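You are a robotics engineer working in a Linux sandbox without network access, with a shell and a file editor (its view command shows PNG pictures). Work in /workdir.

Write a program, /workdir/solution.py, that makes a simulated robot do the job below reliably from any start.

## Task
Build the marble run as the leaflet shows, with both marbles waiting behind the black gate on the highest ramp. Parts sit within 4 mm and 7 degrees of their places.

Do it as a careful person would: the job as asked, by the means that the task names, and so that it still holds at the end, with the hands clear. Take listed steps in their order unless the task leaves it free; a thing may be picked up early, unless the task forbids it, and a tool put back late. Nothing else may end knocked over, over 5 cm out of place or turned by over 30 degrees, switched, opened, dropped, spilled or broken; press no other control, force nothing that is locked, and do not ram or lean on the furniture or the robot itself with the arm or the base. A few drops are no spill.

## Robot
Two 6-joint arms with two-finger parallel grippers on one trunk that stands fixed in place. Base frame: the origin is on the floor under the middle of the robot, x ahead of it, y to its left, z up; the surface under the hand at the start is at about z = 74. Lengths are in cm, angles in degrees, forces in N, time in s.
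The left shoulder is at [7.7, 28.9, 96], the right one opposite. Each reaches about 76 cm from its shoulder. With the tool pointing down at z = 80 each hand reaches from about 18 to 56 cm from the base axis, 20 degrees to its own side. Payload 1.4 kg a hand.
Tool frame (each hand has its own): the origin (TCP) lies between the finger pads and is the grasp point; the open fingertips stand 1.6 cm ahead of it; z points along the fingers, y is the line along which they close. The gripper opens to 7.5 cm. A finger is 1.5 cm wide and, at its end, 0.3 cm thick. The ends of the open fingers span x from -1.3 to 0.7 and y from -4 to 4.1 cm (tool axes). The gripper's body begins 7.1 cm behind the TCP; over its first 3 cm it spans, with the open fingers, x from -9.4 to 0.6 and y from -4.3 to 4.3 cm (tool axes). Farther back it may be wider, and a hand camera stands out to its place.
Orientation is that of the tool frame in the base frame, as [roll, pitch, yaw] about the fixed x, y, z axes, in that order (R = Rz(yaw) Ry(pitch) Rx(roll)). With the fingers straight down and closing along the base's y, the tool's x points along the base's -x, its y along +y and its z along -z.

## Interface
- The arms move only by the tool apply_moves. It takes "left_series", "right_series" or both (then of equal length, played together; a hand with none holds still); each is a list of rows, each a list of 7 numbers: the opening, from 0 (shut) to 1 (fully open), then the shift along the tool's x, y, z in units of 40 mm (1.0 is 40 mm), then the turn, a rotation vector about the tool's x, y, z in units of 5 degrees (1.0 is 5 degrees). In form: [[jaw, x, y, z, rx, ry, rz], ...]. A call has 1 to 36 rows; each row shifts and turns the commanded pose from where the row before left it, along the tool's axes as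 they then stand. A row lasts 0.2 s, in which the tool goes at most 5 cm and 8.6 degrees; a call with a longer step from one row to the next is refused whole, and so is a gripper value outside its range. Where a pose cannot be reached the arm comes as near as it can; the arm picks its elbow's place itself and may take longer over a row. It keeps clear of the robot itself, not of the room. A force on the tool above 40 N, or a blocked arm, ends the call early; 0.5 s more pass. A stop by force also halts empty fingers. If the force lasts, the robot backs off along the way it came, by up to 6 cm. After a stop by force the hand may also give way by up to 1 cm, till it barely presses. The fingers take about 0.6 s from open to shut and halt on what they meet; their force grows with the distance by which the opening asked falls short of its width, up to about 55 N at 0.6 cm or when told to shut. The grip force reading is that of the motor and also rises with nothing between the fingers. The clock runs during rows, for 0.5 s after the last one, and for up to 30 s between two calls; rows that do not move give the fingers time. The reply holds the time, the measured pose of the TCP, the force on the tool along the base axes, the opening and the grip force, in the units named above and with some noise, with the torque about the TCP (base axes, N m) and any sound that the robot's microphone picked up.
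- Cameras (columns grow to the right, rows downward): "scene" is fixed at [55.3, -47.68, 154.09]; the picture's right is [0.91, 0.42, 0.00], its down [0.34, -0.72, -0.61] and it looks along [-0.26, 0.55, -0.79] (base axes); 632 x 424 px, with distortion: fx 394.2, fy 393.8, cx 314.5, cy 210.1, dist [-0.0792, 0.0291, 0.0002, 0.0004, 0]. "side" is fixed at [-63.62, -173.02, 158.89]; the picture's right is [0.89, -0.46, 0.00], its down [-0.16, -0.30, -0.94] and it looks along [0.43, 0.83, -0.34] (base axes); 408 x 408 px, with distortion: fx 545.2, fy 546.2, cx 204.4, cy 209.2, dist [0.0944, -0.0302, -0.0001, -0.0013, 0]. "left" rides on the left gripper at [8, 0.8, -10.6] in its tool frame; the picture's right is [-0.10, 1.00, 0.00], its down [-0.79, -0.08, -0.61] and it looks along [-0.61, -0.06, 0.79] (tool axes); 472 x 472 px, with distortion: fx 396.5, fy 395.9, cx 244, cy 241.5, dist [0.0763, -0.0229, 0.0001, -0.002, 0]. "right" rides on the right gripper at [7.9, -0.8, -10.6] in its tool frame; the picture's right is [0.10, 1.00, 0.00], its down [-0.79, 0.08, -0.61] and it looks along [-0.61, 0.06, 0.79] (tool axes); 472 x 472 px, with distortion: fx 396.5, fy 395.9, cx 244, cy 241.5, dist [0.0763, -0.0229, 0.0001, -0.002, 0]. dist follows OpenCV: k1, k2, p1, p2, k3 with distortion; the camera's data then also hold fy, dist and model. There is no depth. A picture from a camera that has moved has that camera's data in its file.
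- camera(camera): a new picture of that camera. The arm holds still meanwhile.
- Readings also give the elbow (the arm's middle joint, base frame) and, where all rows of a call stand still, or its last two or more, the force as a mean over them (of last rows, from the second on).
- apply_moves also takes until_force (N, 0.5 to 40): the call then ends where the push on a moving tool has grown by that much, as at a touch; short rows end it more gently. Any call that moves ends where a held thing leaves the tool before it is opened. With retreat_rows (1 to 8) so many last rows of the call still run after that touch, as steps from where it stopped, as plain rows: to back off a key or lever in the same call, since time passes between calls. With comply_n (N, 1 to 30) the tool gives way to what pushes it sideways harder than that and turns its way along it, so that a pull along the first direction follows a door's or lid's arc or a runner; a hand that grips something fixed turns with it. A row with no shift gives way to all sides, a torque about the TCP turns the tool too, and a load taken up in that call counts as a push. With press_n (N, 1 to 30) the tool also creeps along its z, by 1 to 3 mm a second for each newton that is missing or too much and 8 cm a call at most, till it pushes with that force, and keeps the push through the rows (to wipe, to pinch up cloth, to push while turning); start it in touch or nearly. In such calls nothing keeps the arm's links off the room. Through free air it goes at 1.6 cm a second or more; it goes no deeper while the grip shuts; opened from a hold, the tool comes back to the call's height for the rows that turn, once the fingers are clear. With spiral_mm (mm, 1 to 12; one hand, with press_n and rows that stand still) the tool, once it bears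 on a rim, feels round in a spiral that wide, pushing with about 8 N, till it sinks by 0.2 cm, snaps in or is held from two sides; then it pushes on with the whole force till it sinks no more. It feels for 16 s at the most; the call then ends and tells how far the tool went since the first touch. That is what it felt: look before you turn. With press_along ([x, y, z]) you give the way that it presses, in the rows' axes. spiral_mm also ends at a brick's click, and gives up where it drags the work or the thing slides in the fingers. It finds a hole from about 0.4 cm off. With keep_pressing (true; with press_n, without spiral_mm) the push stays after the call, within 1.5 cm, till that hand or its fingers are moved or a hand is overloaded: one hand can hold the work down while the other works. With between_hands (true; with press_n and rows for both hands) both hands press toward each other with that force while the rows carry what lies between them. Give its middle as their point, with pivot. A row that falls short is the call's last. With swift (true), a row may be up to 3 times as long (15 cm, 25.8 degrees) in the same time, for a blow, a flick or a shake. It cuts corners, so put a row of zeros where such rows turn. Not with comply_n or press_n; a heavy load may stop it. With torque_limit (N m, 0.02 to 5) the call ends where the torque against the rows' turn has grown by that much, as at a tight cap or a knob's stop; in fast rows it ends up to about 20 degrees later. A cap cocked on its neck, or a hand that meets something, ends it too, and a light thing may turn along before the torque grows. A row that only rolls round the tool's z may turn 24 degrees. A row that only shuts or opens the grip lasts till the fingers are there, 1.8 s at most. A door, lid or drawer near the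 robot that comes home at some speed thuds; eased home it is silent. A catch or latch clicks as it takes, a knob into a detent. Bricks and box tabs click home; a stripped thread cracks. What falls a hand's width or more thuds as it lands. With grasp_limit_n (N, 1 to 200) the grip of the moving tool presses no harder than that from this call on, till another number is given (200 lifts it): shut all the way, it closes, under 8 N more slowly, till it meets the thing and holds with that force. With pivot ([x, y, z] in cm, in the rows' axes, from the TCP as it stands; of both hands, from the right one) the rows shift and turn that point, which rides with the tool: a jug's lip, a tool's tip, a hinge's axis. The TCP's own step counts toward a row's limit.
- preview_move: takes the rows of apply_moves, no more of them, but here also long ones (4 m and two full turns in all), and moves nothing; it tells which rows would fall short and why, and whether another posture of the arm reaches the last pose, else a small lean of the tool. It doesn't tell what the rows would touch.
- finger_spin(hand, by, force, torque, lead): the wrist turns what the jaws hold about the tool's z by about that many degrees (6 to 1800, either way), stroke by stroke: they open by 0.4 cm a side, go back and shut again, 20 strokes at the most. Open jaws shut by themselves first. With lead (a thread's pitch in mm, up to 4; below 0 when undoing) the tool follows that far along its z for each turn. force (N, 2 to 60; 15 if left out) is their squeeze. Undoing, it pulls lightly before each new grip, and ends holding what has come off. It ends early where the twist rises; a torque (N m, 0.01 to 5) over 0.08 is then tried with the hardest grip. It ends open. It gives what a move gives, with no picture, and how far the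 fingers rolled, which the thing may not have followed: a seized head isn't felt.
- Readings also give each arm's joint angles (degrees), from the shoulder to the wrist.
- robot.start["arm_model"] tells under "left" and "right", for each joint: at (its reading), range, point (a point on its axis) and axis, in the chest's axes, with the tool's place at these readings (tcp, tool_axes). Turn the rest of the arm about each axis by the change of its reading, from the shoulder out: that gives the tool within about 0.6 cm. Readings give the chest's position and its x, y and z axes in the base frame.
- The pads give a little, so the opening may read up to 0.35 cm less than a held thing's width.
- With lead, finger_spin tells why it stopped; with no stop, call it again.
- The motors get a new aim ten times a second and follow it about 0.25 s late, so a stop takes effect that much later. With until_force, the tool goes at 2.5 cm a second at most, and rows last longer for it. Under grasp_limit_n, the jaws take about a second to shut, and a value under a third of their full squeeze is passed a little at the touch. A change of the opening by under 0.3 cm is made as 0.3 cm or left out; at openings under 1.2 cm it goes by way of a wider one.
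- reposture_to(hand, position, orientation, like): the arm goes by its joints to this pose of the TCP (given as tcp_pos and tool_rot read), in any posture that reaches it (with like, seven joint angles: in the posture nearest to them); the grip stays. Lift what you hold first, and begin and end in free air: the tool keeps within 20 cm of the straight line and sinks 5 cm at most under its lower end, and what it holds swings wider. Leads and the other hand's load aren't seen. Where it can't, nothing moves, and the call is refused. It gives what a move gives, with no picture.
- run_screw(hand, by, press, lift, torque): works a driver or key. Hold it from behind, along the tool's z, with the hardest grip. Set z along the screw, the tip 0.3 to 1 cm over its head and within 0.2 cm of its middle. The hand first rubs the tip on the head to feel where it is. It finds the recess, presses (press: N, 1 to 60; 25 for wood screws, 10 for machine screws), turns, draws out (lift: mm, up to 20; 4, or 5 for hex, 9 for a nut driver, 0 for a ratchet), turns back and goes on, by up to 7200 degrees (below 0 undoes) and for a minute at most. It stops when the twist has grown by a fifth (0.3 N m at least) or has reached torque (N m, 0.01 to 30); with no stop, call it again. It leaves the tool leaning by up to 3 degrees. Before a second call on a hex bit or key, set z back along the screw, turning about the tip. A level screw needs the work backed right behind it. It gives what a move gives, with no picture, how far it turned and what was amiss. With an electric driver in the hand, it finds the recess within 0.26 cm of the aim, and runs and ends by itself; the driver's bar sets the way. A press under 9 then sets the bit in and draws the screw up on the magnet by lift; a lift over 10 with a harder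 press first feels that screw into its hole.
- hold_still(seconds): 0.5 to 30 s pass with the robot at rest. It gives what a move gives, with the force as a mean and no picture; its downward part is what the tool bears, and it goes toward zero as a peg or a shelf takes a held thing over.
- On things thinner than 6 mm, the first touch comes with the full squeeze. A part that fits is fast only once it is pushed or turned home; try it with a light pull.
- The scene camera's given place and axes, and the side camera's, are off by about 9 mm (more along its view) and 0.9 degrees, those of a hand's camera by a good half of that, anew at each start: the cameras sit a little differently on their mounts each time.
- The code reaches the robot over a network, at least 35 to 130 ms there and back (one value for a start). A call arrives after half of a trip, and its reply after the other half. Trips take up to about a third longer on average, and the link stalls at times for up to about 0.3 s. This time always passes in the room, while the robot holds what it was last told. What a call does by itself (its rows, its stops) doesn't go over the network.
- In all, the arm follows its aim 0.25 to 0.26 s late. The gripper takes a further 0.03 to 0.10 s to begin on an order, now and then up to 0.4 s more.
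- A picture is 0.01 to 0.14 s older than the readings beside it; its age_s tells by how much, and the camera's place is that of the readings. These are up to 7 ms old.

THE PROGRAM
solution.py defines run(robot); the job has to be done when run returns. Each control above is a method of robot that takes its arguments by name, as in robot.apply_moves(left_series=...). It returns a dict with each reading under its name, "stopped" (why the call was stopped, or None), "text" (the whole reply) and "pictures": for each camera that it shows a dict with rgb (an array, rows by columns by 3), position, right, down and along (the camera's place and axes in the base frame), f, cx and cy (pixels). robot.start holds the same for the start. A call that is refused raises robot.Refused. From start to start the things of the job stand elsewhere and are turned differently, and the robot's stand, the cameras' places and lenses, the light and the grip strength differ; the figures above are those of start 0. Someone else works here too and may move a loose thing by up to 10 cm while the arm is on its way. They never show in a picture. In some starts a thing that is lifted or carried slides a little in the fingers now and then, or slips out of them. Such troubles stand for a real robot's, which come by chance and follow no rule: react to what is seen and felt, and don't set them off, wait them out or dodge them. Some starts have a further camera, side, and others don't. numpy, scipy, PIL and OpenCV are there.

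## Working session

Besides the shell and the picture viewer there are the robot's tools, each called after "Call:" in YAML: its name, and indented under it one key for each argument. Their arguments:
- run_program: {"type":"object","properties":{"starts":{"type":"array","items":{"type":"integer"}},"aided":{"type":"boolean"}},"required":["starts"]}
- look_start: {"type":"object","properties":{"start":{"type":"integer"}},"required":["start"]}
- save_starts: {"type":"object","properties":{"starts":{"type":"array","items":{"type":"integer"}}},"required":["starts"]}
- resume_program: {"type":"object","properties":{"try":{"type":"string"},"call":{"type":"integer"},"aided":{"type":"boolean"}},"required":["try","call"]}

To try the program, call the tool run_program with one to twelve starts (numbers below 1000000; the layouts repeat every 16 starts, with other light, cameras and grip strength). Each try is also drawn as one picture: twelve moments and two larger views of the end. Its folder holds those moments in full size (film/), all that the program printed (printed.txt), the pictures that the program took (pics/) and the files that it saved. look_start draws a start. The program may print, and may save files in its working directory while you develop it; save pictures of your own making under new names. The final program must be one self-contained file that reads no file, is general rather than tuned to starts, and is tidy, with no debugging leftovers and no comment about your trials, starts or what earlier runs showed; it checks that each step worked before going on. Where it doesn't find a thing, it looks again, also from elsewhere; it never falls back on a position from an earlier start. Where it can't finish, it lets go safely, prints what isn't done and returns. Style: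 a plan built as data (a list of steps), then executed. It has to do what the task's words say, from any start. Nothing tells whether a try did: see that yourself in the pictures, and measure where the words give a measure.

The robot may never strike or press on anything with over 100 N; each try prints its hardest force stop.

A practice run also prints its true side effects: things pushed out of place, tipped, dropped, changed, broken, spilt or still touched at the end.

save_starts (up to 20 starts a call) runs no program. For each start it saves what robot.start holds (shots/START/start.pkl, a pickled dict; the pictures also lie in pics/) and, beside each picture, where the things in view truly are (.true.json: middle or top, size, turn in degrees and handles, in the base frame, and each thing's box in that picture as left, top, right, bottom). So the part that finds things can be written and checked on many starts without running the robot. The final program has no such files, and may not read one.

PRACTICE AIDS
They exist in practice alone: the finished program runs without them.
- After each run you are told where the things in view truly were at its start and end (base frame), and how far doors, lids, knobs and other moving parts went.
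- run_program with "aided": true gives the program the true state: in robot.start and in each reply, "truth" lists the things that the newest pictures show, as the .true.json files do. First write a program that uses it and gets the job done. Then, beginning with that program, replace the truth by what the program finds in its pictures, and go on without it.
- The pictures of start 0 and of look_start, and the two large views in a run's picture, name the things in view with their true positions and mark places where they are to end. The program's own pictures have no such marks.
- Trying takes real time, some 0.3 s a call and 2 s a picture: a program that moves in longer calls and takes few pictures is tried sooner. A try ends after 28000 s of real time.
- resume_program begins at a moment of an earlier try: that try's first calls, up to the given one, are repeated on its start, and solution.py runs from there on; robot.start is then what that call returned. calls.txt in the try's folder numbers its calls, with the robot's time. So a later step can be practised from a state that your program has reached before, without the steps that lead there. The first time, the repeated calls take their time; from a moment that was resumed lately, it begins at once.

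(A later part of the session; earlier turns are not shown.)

```bash
cd /workdir && ./st 031; ./lg 031_start1 2>/dev/null | head -0; ls -d runs/031*; sed -n '/WORK/,$p' runs/031_start1/log.txt | grep -v "\]   \. " | sed 's/np.float64//g; s/  */ /g' | cut -c1-190 | head -50
```

```text
031_start1 tries: | troubles 10 stops 0 forget 0 [110c 31p 166s] end, robot time 479.7
031_start6 tries: green:25 r-yellow:2 | troubles 4 stops 0 forget 1 [866c 324p 196s] end, robot time 1520.3
031_start11 tries: | troubles 10 stops 1 forget 10 [544c 204p 654s] end, robot time 1725.1
031_start13 tries: gate:56 | troubles 10 stops 1 forget 1 [1482c 606p 352s] end, robot time 2366.1
031_start14 tries: | troubles 9 stops 0 forget 0 [109c 37p 145s] end, robot time 341.9
031_start15 tries: red:2 gate:72 | troubles 10 stops 0 forget 1 [2082c 872p 484s] end, robot time 3178.4
runs/031_start1
runs/031_start11
runs/031_start13
runs/031_start14
runs/031_start15
runs/031_start6
[37c 14p 42s] WORK cup
[37c 14p 46s] route cup [ 34.78 -20.83 76.35] ['take right 1.4 [0.3 0. 2.2] [-0.3 0. -1. ]', 'put right 1.4 [0.3 0. 2.2] [-0.3 0. -1. ]']
[41c 15p 47s] loose cup [ 34.64 -20.94 76.13] 0.72/165 [ 0.02 0.01 -0.03 -0.23 -0.05 -0. ]
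[43c 16p 48s] loose cup [ 34.66 -20.9 76.26] 0.65/165 [-0.05 -0. 0.04 -0.31 0.09 -0. ]
[46c 16p 48s] grip right 0 5.84
[48c 17p 48s] held by right 0.58/149 [-0.11 0.02 0.07 -0.17 -0.87 0.07]
[48c 17p 48s] WORK cup
[48c 17p 50s] route cup [ 34.63 -20.93 80.63] ['put right 1.2 [0.3 0. 2.3] [-0.3 0. -1. ]']
[51c 18p 51s] TROUBLE the base is not where it was
[52c 18p 51s] grip right 0 5.84
[55c 19p 57s] WORK cup
[55c 19p 69s] route cup [ 19.71 -41.82 118.96] ['pass left 3.9 [0.6 0. 0.9] [-0.9 0. 0.5]', 'pass right 3.8 [0.2 0. 2.3] [-0.5 0. -0.9]', 'put right 1.7 [0.2 0. 2.3] [-0.5 0. -0.9]']
[61c 21p 69s] TROUBLE the cup is not seen in the other hand
[62c 21p 69s] grip right 0 5.81
[62c 21p 69s] WORK cup
[62c 21p 80s] route cup [ 27.52 -3.77 103.64] ['pass left 3.9 [-0.6 0. 0.9] [0.9 0. 0.5]', 'pass right 3.8 [0.2 0. 2.3] [-0.5 0. -0.9]', 'put right 1.7 [0.2 0. 2.3] [-0.5 0. -0.9]']
[70c 23p 81s] TROUBLE the cup is not seen in the other hand
[71c 23p 81s] grip right 0 5.81
[71c 23p 81s] WORK cup
[71c 23p 91s] route cup [33.14 7.42 99.59] ['pass left 3.9 [0.6 0. 0.9] [-0.9 0. 0.5]', 'pass right 3.8 [0.2 0. 2.3] [-0.5 0. -0.9]', 'put right 1.7 [0.2 0. 2.3] [-0.5 0. -0.9]']
[80c 25p 92s] TROUBLE the cup is not seen in the other hand
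[81c 25p 92s] grip right 0 5.81
[81c 25p 92s] WORK cup
[81c 25p 101s] route cup [33.15 7.31 99.54] ['pass left 3.9 [0.6 0. 0.9] [-0.9 0. 0.5]', 'pass right 3.8 [0.2 0. 2.3] [-0.5 0. -0.9]', 'put right 1.7 [0.2 0. 2.3] [-0.5 0. -0.9]']
[90c 27p 102s] TROUBLE the cup is not seen in the other hand
[91c 27p 102s] grip right 0 5.81
[91c 27p 102s] WORK cup
[91c 27p 112s] route cup [ 28.72 3.59 101.43] ['pass left 3.9 [0.6 0. 0.9] [-0.9 0. 0.5]', 'pass right 3.8 [0.2 0. 2.3] [-0.5 0. -0.9]', 'put right 1.7 [0.2 0. 2.3] [-0.5 0. -0.9]']
[99c 29p 113s] TROUBLE the way to the cup is not as planned
[100c 29p 113s] grip right 0 5.81
[100c 29p 113s] WORK cup
[100c 29p 123s] route cup [31.55 3.32 99.41] ['pass left 4.2 [-0.6 0. 0.9] [0.9 0. 0.5]', 'pass right 3.8 [0.2 0. 2.3] [-0.5 0. -0.9]', 'put right 1.7 [0.2 0. 2.3] [-0.5 0. -0.9]']
[105c 30p 124s] TROUBLE the cup is not seen in the hand
[106c 30p 124s] grip right 0 5.81
[106c 30p 124s] WORK cup
[106c 30p 133s] route cup [31.4 3.25 99.38] ['pass left 4.2 [-0.6 0. 0.9] [0.9 0. 0.5]', 'pass right 3.8 [0.2 0. 2.3] [-0.5 0. -0.9]', 'put right 1.7 [0.2 0. 2.3] [-0.5 0. -0.9]']
[108c 31p 134s] TROUBLE the cup is not seen in the hand
[109c 31p 134s] grip right 0 5.81
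[109c 31p 134s] WORK cup
[109c 31p 150s] TROUBLE no place to lay the cup down
[109c 31p 166s] TROUBLE no place to lay the cup down
[110c 31p 166s] end, robot time 479.7
```

```bash
cd /workdir && ./lg 031_start11 "WORK yellow" | cut -c1-180 | head -64
```

```text
[198c 72p 83s] WORK yellow post
[198c 72p 85s] route yellow post [48.32 -38.04 81.47] ['take right .4 [-.3 . 5.7] [.3 . -.9]', 'put right .5 [-.3 . 5.7] [.3 . -.9]']
[201c 72p 85s] resync right
[203c 73p 85s] loose yellow post [48.87 -37.61 81.26] .87/197 [-.08 -.2 .12 .5 -1. -.11]
[205c 74p 86s] loose yellow post [48.72 -37.49 81.37] .88/188 [-.13 -.2 .16 .43 -.48 -.48]
[209c 74p 86s] grip right 0 1.93
[211c 75p 86s] held by right .94/188 [-.34 -. .48 .05 -.09 .15]
[211c 75p 86s] WORK yellow post
[211c 75p 87s] route yellow post [48.56 -37.46 85.09] ['put right .5 [. -. 6.4] [.3 . -.9]']
[212c 75p 88s] STOP apply_moves stopped in row 7 (right hand): the held thing left the tool; the commanded pose is now the measured one t: 489.8 | left_tcp_pos: [19.14, 41.89, 120.
[212c 75p 88s] resync right
[213c 75p 88s] TROUBLE the right arm was stopped: stopped in row 7 (right hand): the held thing left the tool; the commanded pose is now the measured one
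[214c 75p 88s] grip right 0 .0
[214c 75p 88s] forget yellow post [50.16 -37.68 96.65]
[214c 75p 88s] WORK yellow post
[216c 76p 97s] route yellow post [45.61 -32.54 76.64] ['take right 2.2 [-.6 . 2.] [1. . -.3]', 'pass left 3.6 [-.1 . 5.8] [.3 . -.9]', 'put left .7 [-.1 . 5.8] [.3 . -.9]']
[219c 77p 97s] loose yellow post [45.17 -32.82 77.19] .86/124 [-.44 -.28 .55 -.11 -.01 -.4]
[222c 78p 98s] loose yellow post [45.22 -32.86 77.33] .85/176 [.05 -.05 .14 -.5 .35 -.04]
[224c 78p 98s] grip right 0 1.93
[226c 79p 98s] held by right .77/66 [.17 .02 -.08 .11 -1.68 -.51]
[226c 79p 98s] WORK yellow post
[226c 79p 101s] route yellow post [45.1 -32.65 81.5] ['pass left 3.7 [.1 . 5.8] [-.3 . -.9]', 'put left .7 [.1 . 5.8] [-.3 . -.9]']
[231c 80p 102s] held by right .87/66 [.04 .01 -.11 .05 2.02 -.25]
[233c 81p 102s] held by left .87/36 [.04 -.01 -.1 -.22 -.13 .42]
[238c 82p 102s] held by left .80/53 [.06 -.24 .46 1.21 .4 .11]
[239c 82p 102s] resync left
[243c 82p 102s] grip left 0 1.93
[244c 82p 102s] grip right 5.6 5.63
[247c 83p 103s] held by left .79/49 [-.07 .01 -.21 .1 -.52 .13]
[247c 83p 103s] WORK yellow post
[247c 83p 104s] route yellow post [26.77 3.71 104.67] ['put left .6 [-.1 -. 5.5] [-.4 . -.9]']
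[266c 92p 108s] lined up h 2.84 [.01 -.03 -.76 -.08 .06] bias [. . .] TRUE [-5.99 1.11 7.4] yaw 0 tilt 1 err [.08 .09 -.06]
[270c 93p 108s] pressed to 1.10: h .71 F [.7 -.2 .4] slid [-.22 .08 -5.11] TRUE [-6.02 .89 5.4] yaw 0 tilt 0 err [-.54 .06 -.21]
[273c 94p 108s] pressed to -.40: h .07 F [2.5 . .2] slid [.06 -.02 -1.33] TRUE [-6.24 .92 4.7] yaw 1 tilt 2 err [-.43 .14 -.13]
[274c 94p 109s] grip left 5.0 5.0
[276c 95p 109s] CHECK yellow post right .69/599/0.3 .58/36/0.4 .57/36/0.4 [-.03 . . -.02 -.21 .05] TRUE [-6.02 .89 4.5] yaw 0 tilt 0 err [.02 .11 .]
[276c 95p 109s] WORK ramp on the yellow post
[276c 95p 111s] route ramp [39.39 19.34 78.64] ['take left 2.1 [-1.3 . 4.] [-.3 . -.9]', 'put left 2.1 [-1.3 . 4.] [-.3 . -.9]']
[279c 96p 111s] loose ramp [39.46 19.32 78.42] .86/282 [-.02 -.1 .06 .06 .4 -.12]
[281c 97p 112s] loose ramp [39.43 19.32 78.42] .83/314 [.01 .01 -.01 .05 .04 -.11]
[286c 97p 112s] grip left 0 3.74
[288c 98p 112s] held by left .76/287 [-. -.01 -.02 -.2 .16 .37]
[288c 98p 112s] WORK ramp on the yellow post
[288c 98p 113s] route ramp [39.6 19.17 82.9] ['put left 2.0 [-1.3 -. 4.] [-.4 . -.9]']
[293c 100p 114s] lined up h 2.38 [-.02 .02 .26 .22 -.29] bias [. . .] TRUE [-6.02 1.52 14.6] yaw -89 tilt 0 err [.02 .09 -.06]
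[297c 101p 114s] pressed to 1.10: h .83 F [-2.3 2.7 -1.] slid [-. -. -.] TRUE [-6.02 1.52 13.1] yaw -89 tilt 1 err [.03 .13 -.13]
[300c 102p 115s] pressed to -.40: h .02 F [1.9 -2.2 1.] slid [-. -. -.] TRUE [-5.96 1.65 12.3] yaw -89 tilt 0 err [-.04 .03 -.12]
[301c 102p 115s] grip left 7.1 7.14
[303c 103p 115s] CHECK ramp on the yellow post right .76/547/0.2 .82/253/0.7 .82/253/0.7 [-.04 -.01 .07 -.13 -.08 .01] TRUE [-6.02 1.52 12.2] yaw -89 tilt 0 err [.02 .08 -.05]
[303c 103p 115s] WORK red post
[303c 103p 116s] route red post [48.78 -30.03 83.61] ['take right .4 [-.3 . 7.5] [.3 . -.9]', 'put right .5 [-.3 . 7.5] [.3 . -.9]']
[307c 104p 117s] forget red post [48.78 -30.03 83.61]
[307c 104p 118s] TROUBLE the red post is not where it was
[307c 104p 118s] WORK red post
[320c 110p 149s] resync right
[340c 118p 197s] route red post [56.67 -24.4 75.] None
[340c 118p 199s] route red post [56.67 -24.4 75.] ['take right 2.9 [.5 . 4.1] [-1. . -.3]', 'pass left 3.5 [-.5 . 7.4] [.6 . -.8]', 'put left 1.3 [-.5 . 7.4] [.6 . -.8]']
[342c 119p 200s] forget red post [56.67 -24.4 75.]
[342c 119p 201s] TROUBLE the red post is not where it was
[342c 119p 201s] WORK red post
[364c 129p 262s] route red post [55. -33.58 75.21] None
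[364c 129p 264s] route red post [55. -33.58 75.21] ['take right 2.7 [.5 . 3.5] [-1. . .3]', 'pass left 3.7 [-.5 . 7.4] [.6 . -.8]', 'put left 1.3 [-.5 . 7.4] [.6 . -.8]']
[367c 130p 265s] forget red post [55. -33.58 75.21]
[367c 130p 265s] TROUBLE the red post is not where it was
```

```bash
cd /workdir && ./lg 031_start15 "WORK gate" | grep -v "grip\|held by" | cut -c1-190 | head -26; echo; ./lg 031_start13 "WORK gate" | cut -c1-190 | head -56
```

```text
[399c 138p 123s] WORK gate
[399c 138p 124s] route gate [42.41 -35.54 76.76] ['take right 1.8 [. .5 3.4] [. -.6 -.8]', 'put right 1.7 [. .5 3.4] [. -.6 -.8]']
[400c 138p 124s] resync left
[403c 139p 124s] loose gate [42.19 -35.4 76.82] .64/92 [.01 .01 .01 .64 .07 .51]
[405c 140p 125s] loose gate [42.21 -35.28 76.86] .55/92 [.01 . .01 .41 .15 .58]
[410c 141p 125s] WORK gate
[410c 141p 125s] route gate [42.31 -35.3 81.21] ['put right 1.8 [-. .5 3.3] [-. -.6 -.8]']
[434c 152p 131s] lined up h 1.85 [-.06 -.03 1.54 -6.32 .43] bias [. . .] TRUE [-1.83 5.05 18.6] yaw 0 tilt 1 err [.02 1.3 -.1]
[438c 153p 132s] pressed to .27: h 1.66 F [2.1 2.3 .6] slid [-. -. .] TRUE [-1.9 5.26 18.2] yaw 0 tilt 7 err [.07 1.16 .07]
[446c 157p 134s] lined up h 2.06 [.02 . .12 .43 .15] bias [-.1 -.02 .] TRUE [-1.85 4.95 18.8] yaw 0 tilt 7 err [.03 .98 -.07]
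[450c 158p 134s] pressed to .27: h 1.73 F [-2.3 -1.5 -.4] slid [-.1 -.13 .74] TRUE [-2.17 5.51 18.2] yaw 0 tilt 8 err [-.02 .4 .05]
[456c 161p 136s] lined up h 1.89 [.02 .01 .67 .72 -.55] bias [.1 .02 -.] TRUE [-1.88 5.36 18.5] yaw 0 tilt 8 err [.05 .81 .07]
[460c 162p 136s] pressed to .27: h 1.71 F [-.7 .4 1.] slid [. . .] TRUE [-2.3 5.93 18.3] yaw -1 tilt 9 err [.03 .23 .01]
[480c 172p 141s] lined up h 2.10 [.01 .03 .19 .74 .05] bias [-.2 -.04 .] TRUE [-1.83 5.05 18.7] yaw 0 tilt 8 err [.02 .7 .13]
[484c 173p 142s] pressed to .27: h 1.82 F [-1.4 -.7 -.4] slid [-.1 -.1 .82] TRUE [-2.25 5.62 18.2] yaw 0 tilt 9 err [.07 .61 .22]
[492c 177p 144s] lined up h 2.00 [-.01 -.03 .4 .63 .31] bias [.2 .04 -.] TRUE [-1.94 5.67 18.6] yaw -1 tilt 9 err [.07 .61 .09]
[496c 178p 144s] pressed to .27: h 1.69 F [2.8 2.3 1.4] slid [. . .] TRUE [-2.35 6.24 18.2] yaw 0 tilt 10 err [.07 .62 .15]
[518c 189p 150s] lined up h 2.07 [.03 .02 .47 .66 .35] bias [. . -.] TRUE [-1.88 5.36 18.6] yaw 0 tilt 9 err [.07 .68 .15]
[522c 190p 150s] pressed to .27: h 1.79 F [1.6 1.5 1.1] slid [. . .] TRUE [-2.41 5.85 18.3] yaw 0 tilt 10 err [.11 .18 .07]
[536c 197p 154s] lined up h 1.96 [.01 -.02 .01 1.15 -.43] bias [-.29 -.06 .] TRUE [-1.85 4.95 18.5] yaw 0 tilt 9 err [-.01 .81 .12]
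[540c 198p 154s] pressed to .27: h 1.78 F [-.6 .5 .6] slid [. . .] TRUE [-2.26 5.52 18.3] yaw -1 tilt 10 err [.14 .68 .07]
[562c 209p 160s] lined up h 2.01 [-.02 -.03 .47 .67 .33] bias [.29 .06 -.] TRUE [-1.94 5.67 18.6] yaw -1 tilt 9 err [.06 .74 .1]
[566c 210p 160s] pressed to .27: h 1.41 F [2.6 1.8 .4] slid [-.14 -.09 .49] TRUE [-2.22 6.43 17.8] yaw 0 tilt 10 err [.06 .79 .25]
[568c 211p 161s] TROUBLE the gate does not go in
[570c 211p 161s] WORK gate
[570c 211p 161s] route gate [52.34 -1.55 97.33] ['put right 3.8 [-. 1.3 2.9] [-. -.8 -.7]']

[344c 120p 107s] WORK gate
[344c 120p 108s] route gate [36.29 -41.47 76.76] ['take right 1.1 [-.6 . 4.] [.5 . -.9]', 'put right 2.7 [-.6 . 4.] [.5 . -.9]']
[347c 121p 108s] loose gate [35.92 -41.57 76.81] .82/88 [-.01 -.01 -. -.81 .37 .03]
[349c 122p 108s] loose gate [35.93 -41.45 76.85] .84/93 [-.01 -.01 -.03 -.26 .29 -.33]
[352c 122p 108s] grip right 0 2.96
[353c 122p 108s] grip right 6.0 5.97
[354c 122p 108s] TROUBLE the gate was not gripped as meant
[354c 122p 108s] WORK gate
[354c 122p 109s] route gate [35.93 -41.45 76.76] ['take right 1.1 [-.6 . 4.] [.5 . -.9]', 'put right 2.7 [-.6 . 4.] [.5 . -.9]']
[356c 123p 109s] loose gate [35.95 -41.51 76.81] .82/96 [-.01 -.02 -. -.65 .51 -.01]
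[358c 124p 110s] loose gate [35.9 -41.49 76.85] .84/93 [-.01 -.01 -.02 -.22 .33 -.42]
[361c 124p 110s] grip right 0 2.94
[362c 124p 110s] grip right 6.0 6.04
[363c 124p 110s] TROUBLE the gate was not gripped as meant
[363c 124p 110s] WORK gate
[363c 124p 111s] route gate [35.9 -41.5 76.76] ['take right 1.4 [. .4 3.4] [. -.5 -.9]', 'put right 1.6 [. .4 3.4] [. -.5 -.9]']
[365c 125p 111s] loose gate [36.11 -41.35 76.89] .60/92 [.02 .02 .01 1.09 .28 -.14]
[367c 126p 111s] loose gate [36.15 -41.27 76.87] .63/92 [.02 . .01 .12 .2 .26]
[370c 126p 111s] grip right 0 .32
[372c 127p 112s] held by right .68/44 [.05 .06 -.23 -.37 -.45 -.15]
[372c 127p 112s] WORK gate
[372c 127p 112s] route gate [37.68 -40.93 81.57] ['put right 3.2 [-.1 1.7 3.4] [-. -.4 -.9]']
[389c 135p 116s] lined up h 1.70 [-.03 .02 -.52 -.04 -.08] bias [. . .] TRUE [-1.77 4.74 19.1] yaw 1 tilt 4 err [.01 1.32 -.76]
[393c 136p 117s] pressed to .27: h .95 F [.3 . -.3] slid [-. -.07 -.84] TRUE [-2.08 5.13 18.1] yaw 1 tilt 5 err [-.1 1.22 -.53]
[396c 137p 117s] pressed to -.40: h .90 F [1.2 .9 .] slid [. . -.] TRUE [-2.39 5.32 18.1] yaw 0 tilt 4 err [-.03 1.11 -.59]
[399c 138p 118s] pressed to -.90: h .90 F [-3.8 -2.3 -1.5] slid [. . -.] TRUE [-2.59 5.41 18.] yaw -1 tilt 4 err [.05 1.04 -.47]
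[411c 144p 121s] lined up h 2.13 [.02 .03 .54 .12 -.21] bias [-.1 . .] TRUE [-1.77 4.84 19.4] yaw 0 tilt 4 err [-.03 .97 -.57]
[415c 145p 122s] pressed to .27: h 1.10 F [-1.9 -2.5 -2.2] slid [-.09 -.09 -1.31] TRUE [-2.08 5.03 18.1] yaw 0 tilt 4 err [-.04 1.02 -.35]
[438c 156p 127s] lined up h 1.96 [-.01 .07 .52 -.02 -.1] bias [.1 . -.] TRUE [-1.78 5.14 19.] yaw 1 tilt 4 err [. .98 -.37]
[442c 157p 128s] pressed to .27: h 1.40 F [-3.3 -3.5 -2.9] slid [-.17 -.13 -1.3] TRUE [-2.09 5.33 18.2] yaw 1 tilt 4 err [-.04 1.05 -.2]
[452c 162p 130s] lined up h 1.97 [-.01 . .61 .62 .24] bias [-.2 -.01 .] TRUE [-1.87 4.94 18.8] yaw 0 tilt 4 err [.05 .89 -.18]
[456c 163p 131s] pressed to .27: h 1.47 F [-2.6 -3.1 -2.] slid [-.14 -.13 -.06] TRUE [-2.49 5.42 18.1] yaw 0 tilt 5 err [.05 .79 .11]
[470c 170p 135s] lined up h 2.02 [.02 .03 -.13 -1.11 .07] bias [.2 . -.] TRUE [-1.79 5.54 18.6] yaw 0 tilt 5 err [.01 .59 .15]
[474c 171p 135s] pressed to .27: h 1.63 F [-2.7 -2. -1.3] slid [. . .] TRUE [-2.21 5.93 18.2] yaw 0 tilt 7 err [.04 .53 .1]
[494c 181p 140s] lined up h 2.09 [.02 .02 .25 -.04 -.12] bias [. . -.] TRUE [-1.79 5.44 18.8] yaw 0 tilt 7 err [. .56 -.08]
[498c 182p 141s] pressed to .27: h 1.60 F [-.6 -.9 -.2] slid [. . .] TRUE [-2.52 6.22 18.2] yaw 0 tilt 8 err [.1 .25 .11]
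[502c 184p 142s] lined up h 2.09 [-.01 .02 .01 -.93 -.16] bias [-.3 -.01 .] TRUE [-1.78 5.24 18.6] yaw 0 tilt 7 err [.03 .45 .19]
[506c 185p 142s] pressed to .27: h 1.83 F [. -1.4 -1.3] slid [. . .] TRUE [-2.3 5.62 18.2] yaw 0 tilt 9 err [.11 .34 .24]
[520c 192p 146s] lined up h 1.95 [-.04 .01 .26 .18 .17] bias [.3 . -.] TRUE [-1.91 5.94 18.5] yaw -1 tilt 8 err [.1 .41 .1]
[524c 193p 146s] pressed to .27: h 1.30 F [-2.3 -2.5 -1.5] slid [-.19 -.1 -.04] TRUE [-2.53 6.62 17.6] yaw -1 tilt 10 err [.15 -.26 .32]
[526c 194p 147s] TROUBLE the gate does not go in
[528c 194p 147s] grip right 0 .32
[528c 194p 147s] WORK gate
[528c 194p 147s] route gate [47.16 -2.05 97.66] ['put right 3.1 [-. .9 3.1] [. -.6 -.8]']
[536c 198p 149s] lined up h 1.98 [.02 -. -.05 .06 -.05] bias [. . .] TRUE [-1.9 5.74 18.5] yaw 0 tilt 9 err [.15 .18 .15]
[540c 199p 150s] pressed to .27: h 1.38 F [-4.8 -4.6 -3.5] slid [. . .] TRUE [-2.42 6.32 17.8] yaw 0 tilt 10 err [.2 .14 .26]
[546c 202p 151s] lined up h 1.89 [.02 -.02 -.21 -.16 .06] bias [-.1 -. .] TRUE [-1.9 5.64 18.4] yaw 0 tilt 8 err [.13 .27 .1]
[550c 203p 152s] pressed to .27: h 2.09 F [-3. -3.5 -3.] slid [. . .] TRUE [-2.73 6.51 18.6] yaw 0 tilt 11 err [.16 .22 .26]
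[564c 210p 155s] lined up h 2.09 [-. .02 .56 .06 .37] bias [.1 . -.] TRUE [-1.8 5.84 18.6] yaw -1 tilt 9 err [.1 .18 .17]
[568c 211p 156s] pressed to .27: h 1.81 F [-3.9 -4.5 -2.3] slid [-.08 -.19 .15] TRUE [-1.91 5.94 17.1] yaw 0 tilt 9 err [.11 .82 1.37]
[591c 222p 162s] lined up h 2.61 [-. -.05 .81 -4.32 .74] bias [-.2 -. .] TRUE [-1.87 4.74 18.2] yaw 0 tilt 5 err [.07 1.23 1.]
[595c 223p 162s] pressed to .27: h 2.73 F [-1.9 -2.7 -1.] slid [. . .] TRUE [-2.58 5.21 18.1] yaw 0 tilt 11 err [.18 .84 1.31]
[618c 234p 167s] lined up h 2.69 [-.02 . .25 -3.54 .49] bias [.2 .01 -.] TRUE [-1.67 4.84 18.2] yaw -1 tilt 8 err [.01 1.15 1.19]
[622c 235p 168s] pressed to .27: h 2.16 F [-3.5 -4.7 -2.7] slid [.22 -.08 .81] TRUE [-2.7 5.81 18.6] yaw 0 tilt 14 err [.06 .38 .26]
[636c 242p 171s] lined up h 2.12 [-.01 . .91 .06 .46] bias [. . -.] TRUE [-1.9 5.64 18.6] yaw 0 tilt 13 err [.12 .35 .21]
[640c 243p 172s] pressed to .27: h 1.31 F [-4. -4.5 -2.9] slid [-.28 -.17 -.94] TRUE [-2.1 5.73 17.4] yaw 0 tilt 13 err [.1 .39 .51]
```

```bash
cd /workdir && ls && wc -l src/*.py
```

```text
ba.py
build.py
cmp.py
dev.py
devtail.py
edit.py
explib.py
explib2.py
extra.py
kin.py
lg
mont.py
pics
replay.py
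resume.py
runs
shots
solution.py
src
st
start0
tmp
view.py
   140 src/a_geom.py
   490 src/b_vision.py
   257 src/c_parts.py
   102 src/d_chain.py
   243 src/e_arm.py
   361 src/f_world.py
   289 src/g_plan.py
   595 src/h_job.py
    11 src/head.py
  2488 total
```

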